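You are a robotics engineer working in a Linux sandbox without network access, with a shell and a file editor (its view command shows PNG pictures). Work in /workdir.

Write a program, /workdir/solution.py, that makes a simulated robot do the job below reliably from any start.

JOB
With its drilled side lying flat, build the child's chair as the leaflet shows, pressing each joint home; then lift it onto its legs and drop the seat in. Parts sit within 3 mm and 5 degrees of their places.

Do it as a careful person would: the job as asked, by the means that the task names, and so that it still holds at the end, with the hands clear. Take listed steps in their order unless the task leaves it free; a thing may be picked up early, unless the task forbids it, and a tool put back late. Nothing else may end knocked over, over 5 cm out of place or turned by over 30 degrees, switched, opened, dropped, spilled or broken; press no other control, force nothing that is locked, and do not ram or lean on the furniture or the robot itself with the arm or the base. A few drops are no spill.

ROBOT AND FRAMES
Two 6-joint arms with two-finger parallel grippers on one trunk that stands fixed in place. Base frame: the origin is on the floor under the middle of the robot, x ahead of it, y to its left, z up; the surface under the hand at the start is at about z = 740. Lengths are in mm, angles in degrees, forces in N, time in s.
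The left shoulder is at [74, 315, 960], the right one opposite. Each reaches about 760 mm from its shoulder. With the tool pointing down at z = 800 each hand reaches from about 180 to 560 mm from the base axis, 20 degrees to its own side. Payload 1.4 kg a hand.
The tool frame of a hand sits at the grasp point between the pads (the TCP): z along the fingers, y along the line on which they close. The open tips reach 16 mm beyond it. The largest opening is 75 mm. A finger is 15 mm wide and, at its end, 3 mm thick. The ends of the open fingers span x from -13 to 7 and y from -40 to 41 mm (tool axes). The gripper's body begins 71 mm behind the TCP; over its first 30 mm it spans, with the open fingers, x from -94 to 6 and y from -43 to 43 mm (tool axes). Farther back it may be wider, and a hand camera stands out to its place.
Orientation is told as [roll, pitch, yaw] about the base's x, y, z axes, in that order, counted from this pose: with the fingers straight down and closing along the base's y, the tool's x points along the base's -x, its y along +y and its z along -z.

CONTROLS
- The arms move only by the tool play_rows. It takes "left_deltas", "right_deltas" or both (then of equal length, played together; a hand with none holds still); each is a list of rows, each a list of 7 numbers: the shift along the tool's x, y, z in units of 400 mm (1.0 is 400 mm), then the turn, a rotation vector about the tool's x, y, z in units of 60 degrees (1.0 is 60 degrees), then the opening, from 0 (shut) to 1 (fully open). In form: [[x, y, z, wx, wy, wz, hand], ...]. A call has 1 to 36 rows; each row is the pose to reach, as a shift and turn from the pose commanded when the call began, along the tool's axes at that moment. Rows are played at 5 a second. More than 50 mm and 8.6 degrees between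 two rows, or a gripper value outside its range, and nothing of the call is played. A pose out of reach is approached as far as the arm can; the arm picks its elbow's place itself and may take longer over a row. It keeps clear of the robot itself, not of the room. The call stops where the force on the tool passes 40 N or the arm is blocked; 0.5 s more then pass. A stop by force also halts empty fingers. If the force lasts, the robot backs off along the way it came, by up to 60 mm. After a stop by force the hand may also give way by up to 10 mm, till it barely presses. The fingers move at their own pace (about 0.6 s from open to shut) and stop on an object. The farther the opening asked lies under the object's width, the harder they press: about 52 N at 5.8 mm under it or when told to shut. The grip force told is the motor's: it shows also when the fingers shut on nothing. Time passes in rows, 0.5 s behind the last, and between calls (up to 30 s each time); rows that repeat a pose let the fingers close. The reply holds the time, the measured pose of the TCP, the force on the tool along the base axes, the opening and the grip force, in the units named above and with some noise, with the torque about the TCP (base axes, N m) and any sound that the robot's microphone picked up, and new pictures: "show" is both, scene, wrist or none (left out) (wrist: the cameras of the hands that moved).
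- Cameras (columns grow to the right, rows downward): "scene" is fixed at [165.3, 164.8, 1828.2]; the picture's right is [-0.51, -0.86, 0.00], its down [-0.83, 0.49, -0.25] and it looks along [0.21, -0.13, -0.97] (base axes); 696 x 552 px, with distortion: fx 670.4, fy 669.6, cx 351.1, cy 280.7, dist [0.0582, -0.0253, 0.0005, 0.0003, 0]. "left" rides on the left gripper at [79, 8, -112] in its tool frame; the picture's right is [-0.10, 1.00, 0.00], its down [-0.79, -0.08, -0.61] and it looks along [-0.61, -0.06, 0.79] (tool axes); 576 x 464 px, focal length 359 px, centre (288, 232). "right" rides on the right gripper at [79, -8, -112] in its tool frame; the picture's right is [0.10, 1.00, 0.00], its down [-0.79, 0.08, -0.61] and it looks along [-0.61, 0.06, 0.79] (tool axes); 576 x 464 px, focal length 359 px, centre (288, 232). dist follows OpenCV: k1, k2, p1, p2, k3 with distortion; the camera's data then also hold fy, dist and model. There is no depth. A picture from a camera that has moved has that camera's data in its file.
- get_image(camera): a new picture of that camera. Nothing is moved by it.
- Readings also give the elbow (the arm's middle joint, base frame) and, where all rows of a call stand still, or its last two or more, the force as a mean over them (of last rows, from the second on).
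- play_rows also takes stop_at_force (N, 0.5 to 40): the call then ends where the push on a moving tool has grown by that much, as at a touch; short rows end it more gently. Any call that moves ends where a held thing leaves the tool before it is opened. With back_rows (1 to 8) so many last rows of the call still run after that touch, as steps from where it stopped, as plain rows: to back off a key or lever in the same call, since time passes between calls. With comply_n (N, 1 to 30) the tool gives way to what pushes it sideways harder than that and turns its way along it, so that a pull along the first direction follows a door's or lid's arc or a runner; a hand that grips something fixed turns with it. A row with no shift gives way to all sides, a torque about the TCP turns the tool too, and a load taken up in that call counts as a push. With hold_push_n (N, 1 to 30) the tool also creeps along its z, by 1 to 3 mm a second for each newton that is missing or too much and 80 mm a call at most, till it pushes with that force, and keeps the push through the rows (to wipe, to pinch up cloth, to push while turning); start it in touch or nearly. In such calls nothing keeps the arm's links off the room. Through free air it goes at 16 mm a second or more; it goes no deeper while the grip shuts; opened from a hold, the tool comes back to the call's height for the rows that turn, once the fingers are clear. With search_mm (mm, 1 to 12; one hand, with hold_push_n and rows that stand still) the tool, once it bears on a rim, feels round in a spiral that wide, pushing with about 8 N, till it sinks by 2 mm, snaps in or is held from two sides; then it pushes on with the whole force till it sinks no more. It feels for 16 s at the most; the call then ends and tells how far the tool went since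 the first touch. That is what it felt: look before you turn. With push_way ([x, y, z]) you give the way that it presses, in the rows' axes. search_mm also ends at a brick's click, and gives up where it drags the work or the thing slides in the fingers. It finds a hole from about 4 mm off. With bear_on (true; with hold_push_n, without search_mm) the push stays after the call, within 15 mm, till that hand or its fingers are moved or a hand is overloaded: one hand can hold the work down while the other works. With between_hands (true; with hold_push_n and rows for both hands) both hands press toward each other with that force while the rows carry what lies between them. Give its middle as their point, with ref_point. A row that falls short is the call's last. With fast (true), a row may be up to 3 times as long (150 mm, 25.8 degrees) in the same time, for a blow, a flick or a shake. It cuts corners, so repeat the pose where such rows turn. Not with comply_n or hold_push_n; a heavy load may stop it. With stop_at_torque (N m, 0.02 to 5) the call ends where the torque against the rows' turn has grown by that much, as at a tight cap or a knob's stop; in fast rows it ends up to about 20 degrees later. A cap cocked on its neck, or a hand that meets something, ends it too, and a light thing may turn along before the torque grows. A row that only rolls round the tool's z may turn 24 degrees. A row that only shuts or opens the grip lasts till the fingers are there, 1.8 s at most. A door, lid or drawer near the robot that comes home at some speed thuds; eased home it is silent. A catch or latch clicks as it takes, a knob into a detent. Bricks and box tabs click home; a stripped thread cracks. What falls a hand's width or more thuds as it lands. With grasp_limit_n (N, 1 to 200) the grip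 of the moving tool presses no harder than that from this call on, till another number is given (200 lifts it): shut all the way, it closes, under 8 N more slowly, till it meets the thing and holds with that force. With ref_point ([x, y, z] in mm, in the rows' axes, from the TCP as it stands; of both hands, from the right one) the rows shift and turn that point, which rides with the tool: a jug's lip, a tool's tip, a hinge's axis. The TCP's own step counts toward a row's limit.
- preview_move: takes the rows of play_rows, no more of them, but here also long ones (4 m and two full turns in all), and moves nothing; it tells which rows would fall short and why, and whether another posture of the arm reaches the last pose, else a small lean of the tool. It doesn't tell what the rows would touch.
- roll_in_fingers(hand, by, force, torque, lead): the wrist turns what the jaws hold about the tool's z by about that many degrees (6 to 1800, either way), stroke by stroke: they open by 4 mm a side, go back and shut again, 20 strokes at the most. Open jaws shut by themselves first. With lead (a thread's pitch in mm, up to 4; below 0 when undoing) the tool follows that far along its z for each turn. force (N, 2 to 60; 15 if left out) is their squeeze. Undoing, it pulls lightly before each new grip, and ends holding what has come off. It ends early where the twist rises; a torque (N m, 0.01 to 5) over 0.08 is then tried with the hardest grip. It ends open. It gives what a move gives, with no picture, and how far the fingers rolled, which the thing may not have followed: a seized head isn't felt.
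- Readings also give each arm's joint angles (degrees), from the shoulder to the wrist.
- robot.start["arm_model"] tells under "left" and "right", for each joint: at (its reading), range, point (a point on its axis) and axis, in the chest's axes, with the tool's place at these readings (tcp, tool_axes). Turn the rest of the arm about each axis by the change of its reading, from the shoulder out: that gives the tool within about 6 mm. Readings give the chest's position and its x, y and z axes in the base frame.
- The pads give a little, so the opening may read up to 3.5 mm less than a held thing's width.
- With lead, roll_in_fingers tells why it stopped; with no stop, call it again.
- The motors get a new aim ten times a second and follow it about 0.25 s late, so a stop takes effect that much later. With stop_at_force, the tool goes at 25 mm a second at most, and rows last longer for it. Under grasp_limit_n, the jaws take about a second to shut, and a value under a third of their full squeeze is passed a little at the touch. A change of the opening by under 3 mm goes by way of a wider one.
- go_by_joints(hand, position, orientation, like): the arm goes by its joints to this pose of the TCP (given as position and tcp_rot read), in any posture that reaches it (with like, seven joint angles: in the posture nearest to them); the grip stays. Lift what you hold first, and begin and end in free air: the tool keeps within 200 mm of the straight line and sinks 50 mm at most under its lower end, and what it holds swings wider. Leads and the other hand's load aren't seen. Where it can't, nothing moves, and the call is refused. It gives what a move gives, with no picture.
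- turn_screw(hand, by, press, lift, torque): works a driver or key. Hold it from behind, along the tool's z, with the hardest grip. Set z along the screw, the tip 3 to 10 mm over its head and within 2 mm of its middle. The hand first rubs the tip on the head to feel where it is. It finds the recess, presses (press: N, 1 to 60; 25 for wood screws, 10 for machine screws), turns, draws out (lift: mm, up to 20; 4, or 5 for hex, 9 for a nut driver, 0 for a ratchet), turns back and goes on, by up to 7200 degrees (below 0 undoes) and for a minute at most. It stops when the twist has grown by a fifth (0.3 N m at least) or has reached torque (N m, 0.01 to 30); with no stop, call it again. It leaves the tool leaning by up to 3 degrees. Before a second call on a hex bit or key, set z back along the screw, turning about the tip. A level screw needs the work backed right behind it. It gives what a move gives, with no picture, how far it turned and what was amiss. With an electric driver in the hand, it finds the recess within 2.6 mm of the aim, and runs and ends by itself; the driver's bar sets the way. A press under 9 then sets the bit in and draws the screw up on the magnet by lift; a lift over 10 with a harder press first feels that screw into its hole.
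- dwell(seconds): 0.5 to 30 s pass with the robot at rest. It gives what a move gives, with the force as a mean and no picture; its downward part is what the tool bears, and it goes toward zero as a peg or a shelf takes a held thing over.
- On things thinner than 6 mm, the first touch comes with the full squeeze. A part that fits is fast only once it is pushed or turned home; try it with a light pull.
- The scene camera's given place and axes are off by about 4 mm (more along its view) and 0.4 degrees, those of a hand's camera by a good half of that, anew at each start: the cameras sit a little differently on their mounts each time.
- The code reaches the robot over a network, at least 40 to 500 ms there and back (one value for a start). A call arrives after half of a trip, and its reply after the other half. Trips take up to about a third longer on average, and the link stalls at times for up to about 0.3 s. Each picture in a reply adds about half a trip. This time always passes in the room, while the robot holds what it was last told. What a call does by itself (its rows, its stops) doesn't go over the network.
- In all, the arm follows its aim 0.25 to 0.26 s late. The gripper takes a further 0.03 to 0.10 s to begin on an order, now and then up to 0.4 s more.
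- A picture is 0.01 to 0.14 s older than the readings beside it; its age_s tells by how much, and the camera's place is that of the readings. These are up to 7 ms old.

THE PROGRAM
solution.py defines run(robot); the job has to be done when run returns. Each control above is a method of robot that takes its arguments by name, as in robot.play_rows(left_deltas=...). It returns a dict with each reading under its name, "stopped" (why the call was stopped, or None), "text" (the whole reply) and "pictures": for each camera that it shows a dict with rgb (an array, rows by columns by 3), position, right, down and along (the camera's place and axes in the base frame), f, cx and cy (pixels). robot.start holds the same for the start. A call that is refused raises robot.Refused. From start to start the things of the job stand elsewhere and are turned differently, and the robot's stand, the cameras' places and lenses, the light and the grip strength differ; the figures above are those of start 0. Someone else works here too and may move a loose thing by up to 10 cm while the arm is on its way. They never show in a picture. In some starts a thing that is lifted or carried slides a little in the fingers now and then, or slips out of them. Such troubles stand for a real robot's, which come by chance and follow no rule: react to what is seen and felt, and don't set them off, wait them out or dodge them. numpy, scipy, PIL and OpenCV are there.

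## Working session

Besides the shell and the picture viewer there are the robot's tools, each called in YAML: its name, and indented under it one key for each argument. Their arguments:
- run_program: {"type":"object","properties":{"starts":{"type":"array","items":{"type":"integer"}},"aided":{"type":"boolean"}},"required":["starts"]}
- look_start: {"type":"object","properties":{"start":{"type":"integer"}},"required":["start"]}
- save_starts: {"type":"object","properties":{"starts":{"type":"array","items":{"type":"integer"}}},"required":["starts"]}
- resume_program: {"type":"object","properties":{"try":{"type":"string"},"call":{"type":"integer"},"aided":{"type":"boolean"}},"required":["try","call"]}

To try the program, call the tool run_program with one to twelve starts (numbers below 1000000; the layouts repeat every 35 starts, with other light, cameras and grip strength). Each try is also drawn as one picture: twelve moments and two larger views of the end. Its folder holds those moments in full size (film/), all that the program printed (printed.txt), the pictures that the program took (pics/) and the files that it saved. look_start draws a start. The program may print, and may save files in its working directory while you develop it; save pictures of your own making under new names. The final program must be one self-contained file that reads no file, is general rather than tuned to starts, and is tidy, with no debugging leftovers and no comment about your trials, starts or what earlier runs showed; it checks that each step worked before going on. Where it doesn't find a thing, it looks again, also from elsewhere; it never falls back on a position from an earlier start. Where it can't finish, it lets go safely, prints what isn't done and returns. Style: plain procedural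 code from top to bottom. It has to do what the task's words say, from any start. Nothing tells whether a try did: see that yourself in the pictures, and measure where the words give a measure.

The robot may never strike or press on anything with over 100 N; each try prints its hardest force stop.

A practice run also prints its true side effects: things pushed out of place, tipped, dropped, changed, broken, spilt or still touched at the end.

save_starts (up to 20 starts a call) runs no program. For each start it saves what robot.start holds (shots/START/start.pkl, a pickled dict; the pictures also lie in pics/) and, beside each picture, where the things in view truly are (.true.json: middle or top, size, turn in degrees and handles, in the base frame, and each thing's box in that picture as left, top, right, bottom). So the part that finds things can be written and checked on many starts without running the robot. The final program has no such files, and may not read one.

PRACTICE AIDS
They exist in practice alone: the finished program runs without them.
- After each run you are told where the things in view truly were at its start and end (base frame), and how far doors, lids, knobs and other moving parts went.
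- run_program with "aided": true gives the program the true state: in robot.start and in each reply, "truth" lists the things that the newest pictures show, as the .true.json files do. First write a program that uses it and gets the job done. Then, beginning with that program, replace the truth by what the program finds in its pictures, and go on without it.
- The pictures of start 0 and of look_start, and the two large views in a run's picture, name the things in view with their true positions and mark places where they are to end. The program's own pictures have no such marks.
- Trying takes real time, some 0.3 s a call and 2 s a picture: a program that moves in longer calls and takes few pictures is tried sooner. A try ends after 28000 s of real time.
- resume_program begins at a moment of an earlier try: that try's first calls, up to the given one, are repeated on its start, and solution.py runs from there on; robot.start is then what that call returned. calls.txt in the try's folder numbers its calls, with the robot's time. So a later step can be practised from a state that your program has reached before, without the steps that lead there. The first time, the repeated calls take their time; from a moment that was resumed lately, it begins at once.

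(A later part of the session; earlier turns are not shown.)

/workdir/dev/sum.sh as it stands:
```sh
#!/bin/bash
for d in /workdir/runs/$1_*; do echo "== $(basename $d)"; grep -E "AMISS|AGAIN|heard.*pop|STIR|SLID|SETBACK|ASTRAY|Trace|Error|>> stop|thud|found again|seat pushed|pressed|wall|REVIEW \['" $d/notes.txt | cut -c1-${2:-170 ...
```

run_program:
  starts: [73,100,77,78,79,81,83,85,87,90]
  aided: true

```text
start 73: the program ran to its end; ended at 2087 s after 543 calls; force stops 0; side effects: none; picture: runs/030_start73/film.png
truly, at the start (base frame, mm): left side frame middle [510.0, -42.0, 749.0], turned -95.0 degrees; chair dowel middle [549.0, 328.0, 765.0], turned -90.0 degrees; chair dowel middle [549.0, 296.0, 765.0], turned -90.0 degrees; chair dowel middle [549.0, 264.0, 765.0], turned -90.0 degrees; chair dowel middle [549.0, 232.0, 765.0], turned -90.0 degrees; chair dowel middle [594.0, 328.0, 765.0], turned -90.0 degrees; chair dowel middle [594.0, 296.0, 765.0], turned -90.0 degrees; chair dowel middle [594.0, 264.0, 765.0], turned -90.0 degrees; chair dowel middle [594.0, 232.0, 765.0], turned -90.0 degrees; chair dowel middle [639.0, 328.0, 765.0], turned -90.0 degrees; chair dowel middle [639.0, 296.0, 765.0], turned -90.0 degrees; chair dowel middle [639.0, 264.0, 765.0], turned -90.0 degrees; chair dowel middle [639.0, 232.0, 765.0], turned -90.0 degrees; drop-in seat middle [675.0, -330.0, 797.0], turned -90.0 degrees; pine seat rail middle [414.0, -204.0, 758.0], turned -90.0 degrees; pine seat rail middle [418.0, -255.0, 758.0], turned -93.0 degrees
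truly, at the end (base frame, mm): left side frame middle [655.0, 0.0, 940.0], turned -59.0 degrees; drop-in seat middle [551.0, -60.0, 928.0], turned -149.0 degrees; pine seat rail middle [503.0, 21.0, 912.0], turned 121.0 degrees; thin stretcher middle [602.0, -143.0, 825.0], turned -59.0 degrees; thin stretcher middle [503.0, 21.0, 825.0], turned 121.0 degrees; wide back rail middle [603.0, -144.0, 1108.0], turned 121.0 degrees; wide back rail middle [602.0, -144.0, 1025.0], turned 121.0 degrees; right side frame middle [451.0, -123.0, 940.0], turned -59.0 degrees
The chair stands, with its seat in.

start 100: the program ran to its end; ended at 1745 s after 541 calls; force stops 0; side effects: none; picture: runs/030_start100/film.png
truly, at the start (base frame, mm): left side frame middle [370.0, -132.0, 749.0], turned -90.0 degrees; chair dowel middle [449.0, 228.0, 765.0], turned -90.0 degrees; chair dowel middle [449.0, 196.0, 765.0], turned -90.0 degrees; chair dowel middle [449.0, 164.0, 765.0], turned -90.0 degrees; chair dowel middle [449.0, 132.0, 765.0], turned -90.0 degrees; chair dowel middle [494.0, 228.0, 765.0], turned -90.0 degrees; chair dowel middle [494.0, 196.0, 765.0], turned -90.0 degrees; chair dowel middle [494.0, 164.0, 765.0], turned -90.0 degrees; chair dowel middle [494.0, 132.0, 765.0], turned -90.0 degrees; chair dowel middle [539.0, 228.0, 765.0], turned -90.0 degrees; chair dowel middle [539.0, 196.0, 765.0], turned -90.0 degrees; chair dowel middle [539.0, 164.0, 765.0], turned -90.0 degrees; chair dowel middle [539.0, 132.0, 765.0], turned -90.0 degrees; drop-in seat middle [575.0, -430.0, 797.0], turned -90.0 degrees; pine seat rail middle [305.0, -288.0, 758.0], turned -86.0 degrees; pine seat rail middle [333.0, -342.0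, 758.0], turned -86.0 degrees
truly, at the end (base frame, mm): left side frame middle [489.0, 310.0, 940.0], turned -7.0 degrees; drop-in seat middle [471.0, 192.0, 928.0], turned -97.0 degrees; thin stretcher middle [379.0, 204.0, 825.0], turned 173.0 degrees; wide back rail middle [569.0, 179.0, 1025.0], turned 173.0 degrees; wide back rail middle [569.0, 179.0, 1108.0], turned 173.0 degrees; right side frame middle [459.0, 73.0, 940.0], turned -7.0 degrees
Setback: rail 1 has slipped out of the fingers.
Setback: too little of rail 3 is in sight.
The chair stands, with its seat in.

start 77: the program ran to its end; ended at 1921 s after 517 calls; force stops 0; side effects: none; picture: runs/030_start77/film.png
truly, at the start (base frame, mm): left side frame middle [417.0, -89.0, 749.0], turned -87.0 degrees; chair dowel middle [449.0, 278.0, 765.0], turned -90.0 degrees; chair dowel middle [449.0, 246.0, 765.0], turned -90.0 degrees; chair dowel middle [449.0, 214.0, 765.0], turned -90.0 degrees; chair dowel middle [449.0, 182.0, 765.0], turned -90.0 degrees; chair dowel middle [494.0, 278.0, 765.0], turned -90.0 degrees; chair dowel middle [494.0, 246.0, 765.0], turned -90.0 degrees; chair dowel middle [494.0, 214.0, 765.0], turned -90.0 degrees; chair dowel middle [494.0, 182.0, 765.0], turned -90.0 degrees; chair dowel middle [539.0, 278.0, 765.0], turned -90.0 degrees; chair dowel middle [539.0, 246.0, 765.0], turned -90.0 degrees; chair dowel middle [539.0, 214.0, 765.0], turned -90.0 degrees; chair dowel middle [539.0, 182.0, 765.0], turned -90.0 degrees; drop-in seat middle [575.0, -380.0, 797.0], turned -90.0 degrees; pine seat rail middle [333.0, -262.0, 758.0], turned -88.0 degrees; pine seat rail middle [315.0, -312.0, 758.0], turned -90.0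 degrees
truly, at the end (base frame, mm): left side frame middle [468.0, 362.0, 940.0], turned -2.0 degrees; drop-in seat middle [462.0, 243.0, 928.0], turned -92.0 degrees; pine seat rail middle [369.0, 246.0, 912.0], turned -2.0 degrees; thin stretcher middle [369.0, 246.0, 825.0], turned 178.0 degrees; wide back rail middle [561.0, 240.0, 1108.0], turned 178.0 degrees; wide back rail middle [561.0, 240.0, 1025.0], turned 178.0 degrees; right side frame middle [461.0, 124.0, 940.0], turned -2.0 degrees
The chair stands, with its seat in.

start 78: the program ran to its end; ended at 1863 s after 525 calls; force stops 0; side effects: none; picture: runs/030_start78/film.png
truly, at the start (base frame, mm): left side frame middle [441.0, -137.0, 749.0], turned -97.0 degrees; chair dowel middle [499.0, 228.0, 765.0], turned -90.0 degrees; chair dowel middle [499.0, 196.0, 765.0], turned -90.0 degrees; chair dowel middle [499.0, 164.0, 765.0], turned -90.0 degrees; chair dowel middle [499.0, 132.0, 765.0], turned -90.0 degrees; chair dowel middle [544.0, 228.0, 765.0], turned -90.0 degrees; chair dowel middle [544.0, 196.0, 765.0], turned -90.0 degrees; chair dowel middle [544.0, 164.0, 765.0], turned -90.0 degrees; chair dowel middle [544.0, 132.0, 765.0], turned -90.0 degrees; chair dowel middle [589.0, 228.0, 765.0], turned -90.0 degrees; chair dowel middle [589.0, 196.0, 765.0], turned -90.0 degrees; chair dowel middle [589.0, 164.0, 765.0], turned -90.0 degrees; chair dowel middle [589.0, 132.0, 765.0], turned -90.0 degrees; drop-in seat middle [625.0, -430.0, 797.0], turned -90.0 degrees; pine seat rail middle [343.0, -305.0, 758.0], turned -90.0 degrees; pine seat rail middle [359.0, -365.0, 758.0], turned -91.0 degrees
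truly, at the end (base frame, mm): left side frame middle [504.0, 304.0, 940.0], turned -8.0 degrees; drop-in seat middle [485.0, 186.0, 928.0], turned -97.0 degrees; thin stretcher middle [392.0, 199.0, 825.0], turned 172.0 degrees; wide back rail middle [583.0, 173.0, 1025.0], turned 172.0 degrees; wide back rail middle [583.0, 172.0, 1108.0], turned 172.0 degrees; right side frame middle [471.0, 68.0, 940.0], turned -8.0 degrees
truly, parts that move: fittings box lid flap turns from 90 (shut) to 0 (open) degrees: 0 at the start, 0 to 0 on the way, 0 at the end
Setback: rail 4 is not where it was.
The chair stands, with its seat in.

start 79: the program ran to its end; ended at 1827 s after 522 calls; force stops 0; side effects: none; picture: runs/030_start79/film.png
truly, at the start (base frame, mm): left side frame middle [468.0, -54.0, 749.0], turned -86.0 degrees; chair dowel middle [499.0, 328.0, 765.0], turned -90.0 degrees; chair dowel middle [499.0, 296.0, 765.0], turned -90.0 degrees; chair dowel middle [499.0, 264.0, 765.0], turned -90.0 degrees; chair dowel middle [499.0, 232.0, 765.0], turned -90.0 degrees; chair dowel middle [544.0, 328.0, 765.0], turned -90.0 degrees; chair dowel middle [544.0, 296.0, 765.0], turned -90.0 degrees; chair dowel middle [544.0, 264.0, 765.0], turned -90.0 degrees; chair dowel middle [544.0, 232.0, 765.0], turned -90.0 degrees; chair dowel middle [589.0, 328.0, 765.0], turned -90.0 degrees; chair dowel middle [589.0, 296.0, 765.0], turned -90.0 degrees; chair dowel middle [589.0, 264.0, 765.0], turned -90.0 degrees; chair dowel middle [589.0, 232.0, 765.0], turned -90.0 degrees; drop-in seat middle [625.0, -330.0, 797.0], turned -90.0 degrees; pine seat rail middle [364.0, -204.0, 758.0], turned -90.0 degrees; pine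 seat rail middle [373.0, -262.0, 758.0], turned -88.0 degrees
truly, at the end (base frame, mm): left side frame middle [582.0, 381.0, 941.0], turned -25.0 degrees; drop-in seat middle [529.0, 274.0, 928.0], turned -114.0 degrees; pine seat rail middle [445.0, 313.0, 913.0], turned 155.0 degrees; thin stretcher middle [445.0, 313.0, 826.0], turned 155.0 degrees; wide back rail middle [620.0, 232.0, 1025.0], turned 155.0 degrees; wide back rail middle [621.0, 232.0, 1108.0], turned 155.0 degrees; right side frame middle [483.0, 165.0, 940.0], turned -25.0 degrees
The chair stands, with its seat in.

start 81: the program ran to its end; ended at 1638 s after 508 calls; force stops 0; side effects: none; picture: runs/030_start81/film.png
truly, at the start (base frame, mm): left side frame middle [375.0, 37.0, 749.0], turned -90.0 degrees; chair dowel middle [449.0, 428.0, 765.0], turned -90.0 degrees; chair dowel middle [449.0, 396.0, 765.0], turned -90.0 degrees; chair dowel middle [449.0, 364.0, 765.0], turned -90.0 degrees; chair dowel middle [449.0, 332.0, 765.0], turned -90.0 degrees; chair dowel middle [494.0, 428.0, 765.0], turned -90.0 degrees; chair dowel middle [494.0, 396.0, 765.0], turned -90.0 degrees; chair dowel middle [494.0, 364.0, 765.0], turned -90.0 degrees; chair dowel middle [494.0, 332.0, 765.0], turned -90.0 degrees; chair dowel middle [539.0, 428.0, 765.0], turned -90.0 degrees; chair dowel middle [539.0, 396.0, 765.0], turned -90.0 degrees; chair dowel middle [539.0, 364.0, 765.0], turned -90.0 degrees; chair dowel middle [539.0, 332.0, 765.0], turned -90.0 degrees; drop-in seat middle [575.0, -230.0, 797.0], turned -90.0 degrees; pine seat rail middle [278.0, -109.0, 758.0], turned -89.0 degrees; pine seat rail middle [319.0, -161.0, 758.0],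 turned -91.0 degrees
truly, at the end (base frame, mm): left side frame middle [541.0, 474.0, 940.0], turned -16.0 degrees; drop-in seat middle [506.0, 361.0, 928.0], turned -105.0 degrees; pine seat rail middle [416.0, 386.0, 912.0], turned 164.0 degrees; thin stretcher middle [416.0, 386.0, 825.0], turned 164.0 degrees; wide back rail middle [602.0, 334.0, 1108.0], turned 164.0 degrees; wide back rail middle [601.0, 334.0, 1025.0], turned 164.0 degrees; right side frame middle [476.0, 245.0, 940.0], turned -16.0 degrees
Setback: rail 5 is not where it was.
The chair stands, with its seat in.

start 83: the program ran to its end; ended at 2045 s after 572 calls; force stops 0; side effects: none; picture: runs/030_start83/film.png
truly, at the start (base frame, mm): left side frame middle [420.0, -55.0, 749.0], turned -94.0 degrees; chair dowel middle [449.0, 328.0, 765.0], turned -90.0 degrees; chair dowel middle [449.0, 296.0, 765.0], turned -90.0 degrees; chair dowel middle [449.0, 264.0, 765.0], turned -90.0 degrees; chair dowel middle [449.0, 232.0, 765.0], turned -90.0 degrees; chair dowel middle [494.0, 328.0, 765.0], turned -90.0 degrees; chair dowel middle [494.0, 296.0, 765.0], turned -90.0 degrees; chair dowel middle [494.0, 264.0, 765.0], turned -90.0 degrees; chair dowel middle [494.0, 232.0, 765.0], turned -90.0 degrees; chair dowel middle [539.0, 328.0, 765.0], turned -90.0 degrees; chair dowel middle [539.0, 296.0, 765.0], turned -90.0 degrees; chair dowel middle [539.0, 264.0, 765.0], turned -90.0 degrees; chair dowel middle [539.0, 232.0, 765.0], turned -90.0 degrees; drop-in seat middle [575.0, -330.0, 797.0], turned -90.0 degrees; pine seat rail middle [314.0, -204.0, 758.0], turned -90.0 degrees; pine seat rail middle [334.0, -245.0, 758.0], turned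 -90.0 degrees
truly, at the end (base frame, mm): left side frame middle [491.0, 145.0, 940.0], turned -11.0 degrees; drop-in seat middle [466.0, 28.0, 928.0], turned -101.0 degrees; thin stretcher middle [374.0, 47.0, 825.0], turned 169.0 degrees; wide back rail middle [562.0, 10.0, 1025.0], turned 169.0 degrees; wide back rail middle [562.0, 10.0, 1108.0], turned 169.0 degrees; right side frame middle [444.0, -88.0, 940.0], turned -11.0 degrees
Setback: too little of rail 1 is in sight.
Setback: too little of rail 4 is in sight.
The chair stands, with its seat in.

start 85: the program ran to its end; ended at 1925 s after 565 calls; force stops 0; side effects: none; picture: runs/030_start85/film.png
truly, at the start (base frame, mm): left side frame middle [519.0, -75.0, 749.0], turned -89.0 degrees; chair dowel middle [549.0, 278.0, 765.0], turned -90.0 degrees; chair dowel middle [549.0, 246.0, 765.0], turned -90.0 degrees; chair dowel middle [549.0, 214.0, 765.0], turned -90.0 degrees; chair dowel middle [549.0, 182.0, 765.0], turned -90.0 degrees; chair dowel middle [594.0, 278.0, 765.0], turned -90.0 degrees; chair dowel middle [594.0, 246.0, 765.0], turned -90.0 degrees; chair dowel middle [594.0, 214.0, 765.0], turned -90.0 degrees; chair dowel middle [594.0, 182.0, 765.0], turned -90.0 degrees; chair dowel middle [639.0, 278.0, 765.0], turned -90.0 degrees; chair dowel middle [639.0, 246.0, 765.0], turned -90.0 degrees; chair dowel middle [639.0, 214.0, 765.0], turned -90.0 degrees; chair dowel middle [639.0, 182.0, 765.0], turned -90.0 degrees; drop-in seat middle [675.0, -380.0, 797.0], turned -90.0 degrees; pine seat rail middle [424.0, -239.0, 758.0], turned -98.0 degrees; pine seat rail middle [434.0, -307.0, 758.0], turned -96.0 degrees
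truly, at the end (base frame, mm): left side frame middle [620.0, 351.0, 940.0], turned -15.0 degrees; drop-in seat middle [585.0, 237.0, 928.0], turned -105.0 degrees; thin stretcher middle [495.0, 262.0, 825.0], turned 165.0 degrees; wide back rail middle [681.0, 210.0, 1108.0], turned 165.0 degrees; wide back rail middle [681.0, 210.0, 1025.0], turned 165.0 degrees; right side frame middle [556.0, 121.0, 940.0], turned -15.0 degrees
Setback: too little of rail 5 is in sight.
The chair stands, with its seat in.

start 87: the program ran to its end; ended at 1699 s after 521 calls; force stops 0; side effects: none; picture: runs/030_start87/film.png
truly, at the start (base frame, mm): left side frame middle [497.0, -55.0, 749.0], turned -86.0 degrees; chair dowel middle [549.0, 328.0, 765.0], turned -90.0 degrees; chair dowel middle [549.0, 296.0, 765.0], turned -90.0 degrees; chair dowel middle [549.0, 264.0, 765.0], turned -90.0 degrees; chair dowel middle [549.0, 232.0, 765.0], turned -90.0 degrees; chair dowel middle [594.0, 328.0, 765.0], turned -90.0 degrees; chair dowel middle [594.0, 296.0, 765.0], turned -90.0 degrees; chair dowel middle [594.0, 264.0, 765.0], turned -90.0 degrees; chair dowel middle [594.0, 232.0, 765.0], turned -90.0 degrees; chair dowel middle [639.0, 328.0, 765.0], turned -90.0 degrees; chair dowel middle [639.0, 296.0, 765.0], turned -90.0 degrees; chair dowel middle [639.0, 264.0, 765.0], turned -90.0 degrees; chair dowel middle [639.0, 232.0, 765.0], turned -90.0 degrees; drop-in seat middle [675.0, -330.0, 797.0], turned -90.0 degrees; pine seat rail middle [414.0, -204.0, 758.0], turned -90.0 degrees; pine seat rail middle [428.0, -258.0, 758.0], turned -85.0 degrees
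truly, at the end (base frame, mm): left side frame middle [454.0, 387.0, 940.0], turned -1.0 degrees; drop-in seat middle [449.0, 268.0, 928.0], turned -90.0 degrees; thin stretcher middle [356.0, 270.0, 826.0], turned 179.0 degrees; wide back rail middle [549.0, 266.0, 1108.0], turned 179.0 degrees; wide back rail middle [549.0, 267.0, 1025.0], turned 179.0 degrees; right side frame middle [450.0, 149.0, 940.0], turned -1.0 degrees
The chair stands, with its seat in.

start 90: the program ran to its end; ended at 1989 s after 582 calls; force stops 0; side effects: none; picture: runs/030_start90/film.png
truly, at the start (base frame, mm): left side frame middle [413.0, -30.0, 749.0], turned -88.0 degrees; chair dowel middle [449.0, 328.0, 765.0], turned -90.0 degrees; chair dowel middle [449.0, 296.0, 765.0], turned -90.0 degrees; chair dowel middle [449.0, 264.0, 765.0], turned -90.0 degrees; chair dowel middle [449.0, 232.0, 765.0], turned -90.0 degrees; chair dowel middle [494.0, 328.0, 765.0], turned -90.0 degrees; chair dowel middle [494.0, 296.0, 765.0], turned -90.0 degrees; chair dowel middle [494.0, 264.0, 765.0], turned -90.0 degrees; chair dowel middle [494.0, 232.0, 765.0], turned -90.0 degrees; chair dowel middle [539.0, 328.0, 765.0], turned -90.0 degrees; chair dowel middle [539.0, 296.0, 765.0], turned -90.0 degrees; chair dowel middle [539.0, 264.0, 765.0], turned -90.0 degrees; chair dowel middle [539.0, 232.0, 765.0], turned -90.0 degrees; drop-in seat middle [575.0, -330.0, 797.0], turned -90.0 degrees; pine seat rail middle [295.0, -201.0, 758.0], turned -88.0 degrees; pine seat rail middle [283.0, -256.0, 758.0], turned -91.0 degrees
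truly, at the end (base frame, mm): left side frame middle [538.0, 394.0, 940.0], turned -23.0 degrees; drop-in seat middle [488.0, 285.0, 928.0], turned -112.0 degrees; thin stretcher middle [403.0, 322.0, 825.0], turned 157.0 degrees; wide back rail middle [580.0, 246.0, 1108.0], turned 157.0 degrees; wide back rail middle [580.0, 247.0, 1025.0], turned 157.0 degrees; right side frame middle [445.0, 174.0, 940.0], turned -23.0 degrees
Setback: the seat does not lie in its place.
The chair stands, with its seat in.
```

```bash
cd /workdir && ls && cat dev/final.sh && dev/sum.sh 030 200 | head -150
```

```text
__pycache__
dev
pics
runs
shots
solution.py
src
start0
v
#!/bin/bash
cd /workdir; cat src/[a-y]_*.py | grep -v '#DEV' > /tmp/final.py && python3 - <<'F'
import re
s=open('/tmp/final.py').read().rstrip()+'\n'
open('/workdir/solution.py','w').write(s)
F
python3 -m py_compile solution.py && ! grep -n -E "note\(|checkpoint|truth|DEV" solution.py; wc solution.py
== 030_start100
[213s c58] STIR
[458s c142]    >> heard: thud | stopped in row 11 (right hand): the held thing left the tool; the commanded pose is now the measured one
[458s c142] SETBACK fit_rail (1,) rail 1 has slipped out of the fingers
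[477s c147] found again rail 1 True [ 300.14 -265.09  863.09] [ 316.09 -277.43  758.  ] |rail 1 T[315, -271, 758] y-95 t90 d[ 1.1 -6.4 -0. ]
[564s c175] REVIEW ['upper']
[585s c179] found again upper True [396.72 118.61 749.01] [396.24 118.71 748.99] |-
[698s c212] REVIEW ['rail 4']
[718s c217] found again rail 4 True [ 338.2  -511.27  763.92] [ 337.41 -511.37  764.  ] |-
[790s c238] SETBACK fit_rail (3,) too little of rail 3 is in sight
[790s c238] REVIEW ['lower']
[814s c242] found again lower True [ 374.93 -117.47  749.06] [ 374.9  -117.45  748.99] |lower T[373, -111, 749] y-90 t0 d[ 1.9 -6.5 -0. ]
[1409s c437] SLID upper [np.float64(0.88)]
[1534s c486] pressed [-0.12 -0.05  0.52  0.08 -0.11 -0.01]
[1739s c540] seat pushed 0.96 [-0.72  0.29 -0.73 -0.07 -0.08  0.43] |seat T[471, 192, 928] y-97 t0 d[ 2.7 -5.7 10.5] |lower T[489, 310, 940] y-7 t90 d[ 3.1 -6.3  0. ]
[1745s c541] wall 2202.95 cpu 282.95 rss 289
== 030_start73
[208s c47] STIR
[1203s c327] STIR
[1400s c384] STIR
[1599s c445] pressed [-0.1  -0.21  0.33  0.02 -0.03  0.15]
[2080s c542] seat pushed 0.97 [ 0.38 -0.78  0.59 -0.15 -0.17  0.11] |seat T[551, -60, 928] y-149 t0 d[-5.2 -7.2 11.7] |lower T[655, 0, 940] y-59 t90 d[-5.3 -7.5  0.2]
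[2087s c543] wall 2488.03 cpu 356.95 rss 286
== 030_start77
[120s c19] STIR
[131s c21] AGAIN dowel 0
[214s c48] STIR
[620s c168] REVIEW ['rail 4']
[638s c172] found again rail 4 True [ 281.75 -511.41  763.95] [ 280.06 -511.49  764.  ] |-
[978s c259] ASTRAY? [ 3.02 -0.78  6.16]
[1696s c469] pressed [ 0.04  0.08  0.07  0.06 -0.11 -0.09]
[1820s c488]    >> stopped in row 36 (right hand): the arm was blocked; the commanded pose is now the measured one
[1915s c516] seat pushed 0.96 [-0.1  -0.22 -0.36 -0.03 -0.02 -0.05] |seat T[462, 243, 928] y-92 t0 d[-2.4 -4.8 10.9] |lower T[468, 362, 940] y-2 t90 d[-1.6 -4.7  0.1]
[1921s c517] wall 2256.03 cpu 262.76 rss 289
== 030_start78
[446s c127] REVIEW ['rail 5']
[473s c132] found again rail 5 True [ 366.27 -602.26  763.88] [ 365.97 -602.65  763.75] |-
[936s c260] NOT SLID rail 4
[986s c272] SETBACK fit_rail (4,) rail 4 is not where it was
[991s c273] REVIEW ['lower']
[1012s c277] found again lower True [ 433.57 -141.44  748.98] [ 433.65 -141.28  748.98] |lower T[440, -139, 749] y-97 t0 d[-6.3 -2.3 -0. ]
[1319s c370] STIR
[1653s c475] pressed [-0.23  0.08  0.38 -0.01 -0.1   0.12]
[1858s c524] seat pushed 0.95 [-1.31 -0.55 -0.46  0.16 -0.23  0.32] |seat T[485, 186, 928] y-97 t0 d[-6.6 -2.7 10.7] |lower T[504, 304, 940] y-8 t90 d[-6.  -2.8  0.1]
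[1862s c525] wall 2154.21 cpu 253.0 rss 288
== 030_start79
[153s c31]    >> stopped in row 12 (left hand): the arm was blocked; the commanded pose is now the measured one
[191s c44] STIR
[280s c71] STIR
[1165s c326] STIR
[1176s c328] AGAIN dowel 7
[1191s c336] SLID dowel 7 [np.float64(0.74)]
[1197s c338] SLID dowel 7 [np.float64(0.75)]
[1201s c340] SLID dowel 7 [np.float64(0.79)]
[1215s c344]    >> stopped in row 11 (left hand): the arm was blocked; the commanded pose is now the measured one
[1259s c358] STIR
[1400s c401] STIR
[1584s c462] pressed [-0.22  0.13  0.56  0.04 -0.07  0.35]
[1822s c521] seat pushed 0.97 [-1.27  0.31 -0.75 -0.06 -0.16  0.45] |seat T[529, 274, 928] y-114 t0 d[ 6.7  1.5 10.2] |lower T[582, 381, 941] y-25 t90 d[ 6.   1.1 -0.9]
[1827s c522] wall 2202.07 cpu 265.6 rss 288
== 030_start81
[105s c20] AGAIN dowel 0
[120s c27] STIR
[130s c30] ASTRAY? [-0.04  1.07  0.42]
[328s c104] REVIEW ['upper']
[349s c108] found again upper True [384.38 304.79 748.98] [384.14 305.13 748.97] |-
[779s c243] SETBACK fit_rail (5,) rail 5 is not where it was
[781s c244] REVIEW ['rail 5']
[797s c248] found again rail 5 True [ 386.11 -208.82  764.01] [ 385.93 -208.92  764.  ] |rail 5 T[379, -208, 764] y-3 t90 d[ 6.9 -0.9 -0. ]
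[1043s c324] STIR
[1093s c339] STIR
[1420s c454] pressed [-0.12 -0.1   0.43  0.03 -0.04  0.17]
[1634s c507] seat pushed 0.96 [-1.37  0.17 -0.35  0.1  -0.05  0.53] |seat T[506, 361, 928] y-105 t0 d[ 5.9 -0.5 10.6] |lower T[541, 474, 940] y-16 t90 d[6.1 0.1 0.1]
[1638s c508] wall 2009.76 cpu 259.42 rss 288
== 030_start83
[249s c65] STIR
[456s c129] SETBACK fit_rail (1,) too little of rail 1 is in sight
[459s c130] REVIEW ['rail 1']
[480s c134] found again rail 1 True [ 312.2  -207.51  758.06] [ 311.62 -207.22  758.  ] |rail 1 T[314, -204, 758] y-90 t90 d[-2.4 -3.2 -0. ]
[676s c188] STIR
[975s c271] SETBACK fit_rail (4,) too little of rail 4 is in sight
[979s c272] REVIEW ['rail 4']
[993s c276] found again rail 4 True [ 276.85 -401.84  763.97] [ 276.39 -401.73  764.  ] |rail 4 T[281, -398, 764] y-86 t90 d[-4.6 -3.7  0. ]
[1269s c360] STIR
[1280s c362] AGAIN dowel 7
[1292s c368] SLID dowel 7 [np.float64(0.87)]
[1295s c370] SLID dowel 7 [np.float64(0.82)]
[1348s c386] STIR
[1729s c506] pressed [-0.03 -0.14  0.53  0.08 -0.04 -0.04]
[2039s c571] seat pushed 0.92 [ 0.06 -1.54 -0.6  -0.05 -0.24  0.04] |seat T[466, 28, 928] y-101 t0 d[-2.  -4.  10.6] |lower T[491, 145, 940] y-11 t90 d[-0.8 -3.3  0.3]
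[2045s c572] wall 2354.1 cpu 359.53 rss 288
== 030_start85
[228s c58] STIR
[723s c212] NOT SLID rail 3
[748s c215] SLID rail 3 [np.float64(1.0)]
[856s c250] SETBACK fit_rail (5,) too little of rail 5 is in sight
[858s c251] REVIEW ['rail 5']
[884s c256] found again rail 5 True [ 387.91 -384.88  764.  ] [ 394.76 -386.75  762.71] |rail 5 T[387, -383, 764] y-177 t90 d[ 7.8 -3.7 -1.3]
[934s c273] ASTRAY? [ 3.9  -1.7   4.97]
[1152s c343] STIR
[1207s c359] STIR
[1606s c494] pressed [-0.29  0.08  0.35 -0.03 -0.1   0.14]
[1885s c556] seat pushed 0.95 [-2.14 -0.91 -0.33 -0.18  0.    0.25] |seat T[584, 237, 928] y-105 t0 d[-0.   0.1 10.8] |lower T[620, 351, 940] y-15 t90 d[-0.4  0.6  0.1]
[1920s c564] seat pushed 0.99 [-1.09 -0.14 -0.7   0.01 -0.12  0.25] |seat T[585, 237, 928] y-105 t0 d[ 0.3  0.2 10.4] |lower T[620, 351, 940] y-15 t90 d[-0.3  0.3  0.1]
[1925s c565] wall 2270.73 cpu 310.17 rss 288
== 030_start87
[158s c36]    >> stopped in row 12 (left hand): the arm was blocked; the commanded pose is now the measured one
[1034s c319] STIR
[1130s c349] STIR
[1304s c405] STIR
[1471s c464] pressed [-0.19 -0.12  0.56  0.06 -0.05  0.22]
[1663s c512] seat pushed 0.96 [-1.89 -0.05 -0.23 -0.08 -0.17  0.75] |seat T[448, 268, 928] y-90 t0 d[ 5.   3.6 10.8] |lower T[454, 387, 940] y-1 t90 d[4.8 3.6 0.1]
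[1694s c520] seat pushed 1.0 [-1.19  0.45 -0.65  0.   -0.08  0.69] |seat T[449, 268, 928] y-90 t0 d[ 4.6  3.9 10.4] |lower T[454, 387, 940] y-1 t90 d[4.7 3.4 0.1]
[1699s c521] wall 1979.07 cpu 242.14 rss 289
== 030_start90
[115s c22] STIR
[126s c24] AGAIN dowel 0
[150s c34] REVIEW ['lower']
[178s c39] found again lower True [417.55 -40.17 748.95] [417.63 -40.18 748.97] |lower T[415, -31, 749] y-88 t0 d[ 2.6 -9.2 -0. ]
[214s c49] STIR
[306s c79] STIR
[1167s c336] STIR
[1229s c355] STIR
[1431s c421] STIR
[1609s c482] pressed [-0.23 -0.19  0.7  -0.03 -0.03 -0.01]
[1858s c536] seat pushed 0.97 [-7.22 -0.47  7.58  0.02  4.15  1.25] |seat T[482, 287, 936] y-112 t4 d[ 6.  -9.4 10.6] |lower T[538, 394, 940] y-23 t90 d[  6.2 -10.5  -0.1]
[1863s c538] seat pushed 0.98 [-7.32 -1.16  7.95  0.2   4.26  1.42] |seat T[482, 287, 936] y-112 t4 d[  5.7 -10.   10.9] |lower T[538, 394, 940] y-23 t90 d[  6.3 -10.6  -0.1]
[1868s c540] seat pushed 0.96 [-7.27 -1.36  7.96  0.04  4.26  1.47] |seat T[482, 287, 936] y-112 t4 d[  5.7 -10.2  10.9] |lower T[538, 394, 940] y-23 t90 d[  6.3 -10.6  -0.1]
[1868s c540] SETBACK drop_seat_in () the seat does not lie in its place
[1985s c581] seat pushed 0.98 [-1.47  0.48 -0.58 -0.09 -0.15  0.53] |seat T[488, 285, 928] y-112 t0 d[ 5.7 -9.2 10.4] |lower T[538, 394, 940] y-23 t90 d[  6.2 -10.9  -0.1]
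[1989s c582] wall 2393.86 cpu 312.82 rss 288
```

```bash
cd /workdir && wc -l src/*.py && cat src/a_geometry.py src/b_arm.py
```

```text
   140 src/a_geometry.py
   105 src/b_arm.py
   173 src/c_belief.py
   282 src/d_vision.py
   156 src/d_zfind.py
   312 src/e_motion.py
   258 src/f_look.py
   409 src/g_handle.py
   611 src/h_build.py
   106 src/i_run.py
  2552 total
"""Builds the child's chair on its side, stands it on its legs and drops the seat in.

One Kalman filter holds the places of all parts and the errors of the arms and cameras. It is
fed by matching the parts' outlines with the edges in the pictures. Lengths are mm, angles rad.
"""
import contextlib
import itertools

import cv2
import numpy as np
from scipy.spatial import ConvexHull
from scipy.spatial.transform import Rotation

DEG = np.pi / 180
TABLE = 740.0
UP = np.array([0.0, 0.0, 1.0])
RANDOM = np.random.default_rng(0)


class Mishap(Exception):
    """A step did not work out."""


# ---------------------------------------------------------------- geometry


def rot(axis, angle):
    c, s = np.cos(angle), np.sin(angle)
    if axis == 0:
        return np.array([[1, 0, 0], [0, c, -s], [0, s, c]])
    if axis == 1:
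        return np.array([[c, 0, s], [0, 1, 0], [-s, 0, c]])
    return np.array([[c, -s, 0], [s, c, 0], [0, 0, 1]])


def pose(R, p=(0, 0, 0)):
    T = np.eye(4)
    T[:3, :3], T[:3, 3] = R, p
    return T


def shift(x, y, z):
    T = np.eye(4)
    T[:3, 3] = x, y, z
    return T


def turns(n):
    """A full turn about z in n equal steps."""
    return [pose(rot(2, 2 * np.pi * k / n)) for k in range(n)]


def inv(T):
    return pose(T[:3, :3].T, -T[:3, :3].T @ T[:3, 3])


def apply(T, points):
    return np.asarray(points, float) @ T[:3, :3].T + T[:3, 3]


def twist(v):
    """The pose that a shift v[:3] and a rotation vector v[3:] make."""
    return pose(cv2.Rodrigues(np.array(v[3:], float))[0], v[:3])


def untwist(T):
    return np.r_[T[:3, 3], Rotation.from_matrix(T[:3, :3]).as_rotvec()]


def adjoint(T):
    """Carries a small motion from the frame T into the frame that T is given in."""
    x, y, z = T[:3, 3]
    A = np.zeros((6, 6))
    A[:3, :3] = A[3:, 3:] = T[:3, :3]
    A[:3, 3:] = np.array([[0, -z, y], [z, 0, -x], [-y, x, 0]]) @ T[:3, :3]
    return A


def apart(A, B):
    """Distance and angle between two poses."""
    v = untwist(inv(A) @ B)
    return np.linalg.norm(v[:3]), np.linalg.norm(v[3:])


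def heading(T):
    return np.arctan2(T[1, 0], T[0, 0])


def wrapped(angle, period=2 * np.pi):
    return (angle + period / 2) % period - period / 2


# ---------------------------------------------------------------- shapes

MAT, DARK, PALE, CARD, OTHER = range(5)


def solid(corners, colour):
    """A convex body: its faces, its edges and points strung along these."""
    corners = np.array(corners, float)
    planes = np.unique(ConvexHull(corners).equations.round(5) + 0.0, axis=0)
    on = np.abs(corners @ planes[:, :3].T + planes[:, 3]) < 0.03
    edges, points = [], []
    for a, b in itertools.combinations(range(len(planes)), 2):
        ends = np.flatnonzero(on[:, a] & on[:, b])
        if len(ends) == 2:
            p, q = corners[ends]
            edges.append((*ends, a, b))
            points.append(np.linspace(p, q, min(int(np.linalg.norm(q - p) / 7), 60) + 2))
    middle = corners.mean(0)
    return {"corners": corners, "planes": planes, "edges": np.array(edges), "colour": colour,
            "points": np.unique(np.vstack(points), axis=0), "middle": middle,
            "radius": np.linalg.norm(corners - middle, axis=1).max()}


def box(x, y, z, colour=OTHER):
    """Each extent is a pair of limits or half a width."""
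    return solid(list(itertools.product(*[e if np.ndim(e) else (-e, e) for e in (x, y, z)])), colour)


def turned(profile, colour, x=0, y=0):
    """A round body from (radius, height) pairs."""
    return solid([(x + r * np.cos(a), y + r * np.sin(a), z)
                  for r, z in profile for a in np.arange(12) * np.pi / 6], colour)


# A side frame: x from the feet to the top of the back, y towards the chair's front.
FRAME = [box(200, (-110, -82.1), 9, DARK), box((-200, -10), (82.1, 110), 9, DARK),
         box((-46.1, -10.1), 82.1, (-7, 8.1), PALE), box((-154.8, -135.2), 82.1, (-7.8, 7.2), DARK)]
HOLES = np.array([(-28, 96), (-28, -96), (-115, 96), (-115, -96), (85, -96), (168, -96)], float)
RAIL_WIDTHS = (36, 36, 18, 18, 48, 48)
RAILS = {w: [box(w / 2, 9, 110, PALE if w == 36 else DARK)] for w in RAIL_WIDTHS}
DOWEL = [turned([(3, -20), (4.05, -18.5), (4.05, 18.5), (3, 20)], PALE)]
SOCKETS = np.array(list(itertools.product((-45, 0, 45), (-48, -16, 16, 48))), float)
TRAY = [box(65, 68, (3.5, 4.8), CARD)] + [turned([(9, 4), (9, 21)], CARD, x, y) for x, y in SOCKETS]
# The seat: x towards the chair's back, the origin in the middle of its top.
SEAT = [solid([(x, s * y, z) for x, y in ((-112, 123), (-107, 128), (83.5, 128)) for s in (-1, 1) for z in (-9, 0)], PALE),
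        box((83.5, 112), 108, (-9, 0), PALE), box(78, (92, 109), (-23, -9)), box(78, (-109, -92), (-23, -9))]
SEAT_STAND = [box(48, 55, (-69, -9))]

# ---------------------------------------------------------------- the arms

SIDE = {"left": 1, "right": -1}
PARTNER = {"left": "right", "right": "left"}
AXES = (2, 1, 1, 1, 0, 2)
LOW = np.array([-148, -88, 22, -88, -88, -118]) * DEG
HIGH = np.array([148, 118, 175, 88, 88, 118]) * DEG
STIFFNESS = np.array([80, 80, 80, 10, 10, 10]) * 1000.0
MOST_GIVE = np.array([9.5, 9.5, 9.5, 11.8, 11.8, 11.8]) * DEG
MOST_LAG = np.array([70, 14.5 * DEG])
TCP = np.array([44, 0, 166.3])
MASSES = ((1, 1.3, (0, 0, 132)), (2, 0.9, (-55, 0, 122)), (3, 0.45, (-30, 0, 55)),
          (4, 0.35, (0, 0, 10)), (5, 0.6, (10, 0, 75)))
LINKS = {1: [box(36, 36, (0, 230)), box(45, 48, (215, 305))],
         2: [box((-95, -25), 36, (-30, 280))],
         3: [box((-72, 32), 34, (-32, 42)), box((-102, 32), 32, (42, 106))],
         6: [box((-76, -12), 32, (-196, -101)), box((-94, 6), 48, (-101, -69)), box((-16, 100), 14, (-132, -114)),
             box((70, 104), 24, (-138, -104))]}
FINGERS = {s: [solid([(x, s * y, z) for x, z, thick in ((7, 16, 2.5), (-4, 16, 2.5), (7, -15, 7.5), (-30, -15, 7.5))
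                      for y in (0, thick)], OTHER),
               solid([(x, s * y, z) for x, z, thick in ((7, -15, 7.5), (-30, -15, 7.5), (7, -53, 24), (-66, -53, 24),
                                                        (7, -69, 24), (-80, -69, 24)) for y in (0, thick)], OTHER)]
           for s in (-1, 1)}
FINGERS[-1].append(box((-10, 8), (0, 38), (-76, -63)))
TRUNK = [box((-80, 160), 450, (795, 872)), box((-90, 14), 55, (872, 1700))]


def shoulder(hand):
    return np.array([60.0, 300 * SIDE[hand], 960])


def fingers(T, gap):
    return [(T @ shift(0, s * gap / 2, 0), FINGERS[s]) for s in (-1, 1)]


def chain(hand, q):
    """The frames of the six links and of the tool."""
    frames = [pose(rot(2, q[0]), shoulder(hand))]
    for k, offset in enumerate(((20, 0, 0), (0, 0, 264), (-60, 0, 245), (0, 0, 74), (0, 0, 0)), 1):
        frames.append(frames[-1] @ pose(rot(AXES[k], q[k]), offset))
    return frames + [frames[-1] @ shift(*TCP)]


def forward(hand, q):
    return chain(hand, q)[6]


def inverse(hand, T):
    """Joint angles for a tool pose; a pose too far away gives a stretched elbow."""
    w = T[:3, 3] - T[:3, :3] @ TCP - shoulder(hand)
    swing = np.arctan2(w[1], w[0])
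    M = rot(2, -swing) @ T[:3, :3]
    pitch = np.arctan2(M[0, 2], M[2, 2]) % (2 * np.pi)
    r, h = np.hypot(w[0], w[1]) - 20 - 74 * np.sin(pitch), w[2] - 74 * np.cos(pitch)
    fore = np.hypot(60, 245)
    bend = np.arccos(np.clip((r * r + h * h - 264 ** 2 - fore ** 2) / (2 * 264 * fore), -1, 1))
    upper = np.arctan2(r, h) - np.arctan2(fore * np.sin(bend), 264 + fore * np.cos(bend))
    elbow = bend + np.arctan2(60, 245)
    return np.array([swing, upper, elbow, pitch - upper - elbow,
                     -np.arcsin(np.clip(M[1, 2], -1, 1)), np.arctan2(M[1, 0], M[1, 1])])


def leeway(q):
    """How far the joint nearest to its end is from it."""
    return min((q - LOW).min(), (HIGH - q).min())


def screws(frames):
    """The small motion about the base's origin that each joint makes, as columns."""
    frames = np.array(frames[:6])
    axes, points = frames[np.arange(6), :3, AXES].T, frames[:, :3, 3].T
    return np.vstack([points[[1, 2, 0]] * axes[[2, 0, 1]] - points[[2, 0, 1]] * axes[[1, 2, 0]], axes])


def torques(frames, point, force):
    return screws(frames).T @ np.r_[force, np.cross(point, force)]


def error_terms(hand, q, slack):
    """The true joint angles are the readings plus these terms times an arm's unknowns:
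    offset, sag, backlash, scale error and a remainder that changes from move to move."""
    frames = chain(hand, q)
    motions, weight = screws(frames), np.zeros(6)
    for k, kg, centre in MASSES:
        x, y, _ = apply(frames[k], centre)
        weight[:k + 1] += kg * 0.00981 * np.dot((-1, -y, x), motions[2:5, :k + 1])
    return np.tile(np.eye(6), 5) * np.concatenate([np.ones(6), weight, np.clip(slack + weight / 0.05, -1, 1), q, np.ones(6)])


def camera_mount(hand):
    s = SIDE[hand]
    axes = [[-0.0975 * s, 0.9952, 0], [-0.7869, -0.0771 * s, -0.6123], [-0.6094, -0.0597 * s, 0.7906]]
    return pose(Rotation.from_matrix(np.transpose(axes)).as_matrix(), (79.1, 7.8 * s, -111.5))


def tool_pose(point, yaw, lean, roll=0.0):
    """Lean 0 points the fingers down, a quarter turn points them level along yaw."""
    return pose(rot(2, yaw) @ rot(1, np.pi - lean) @ rot(2, roll), point)


def bearing(hand, point):
    d = point - shoulder(hand)
    return np.arctan2(d[1], d[0])
```

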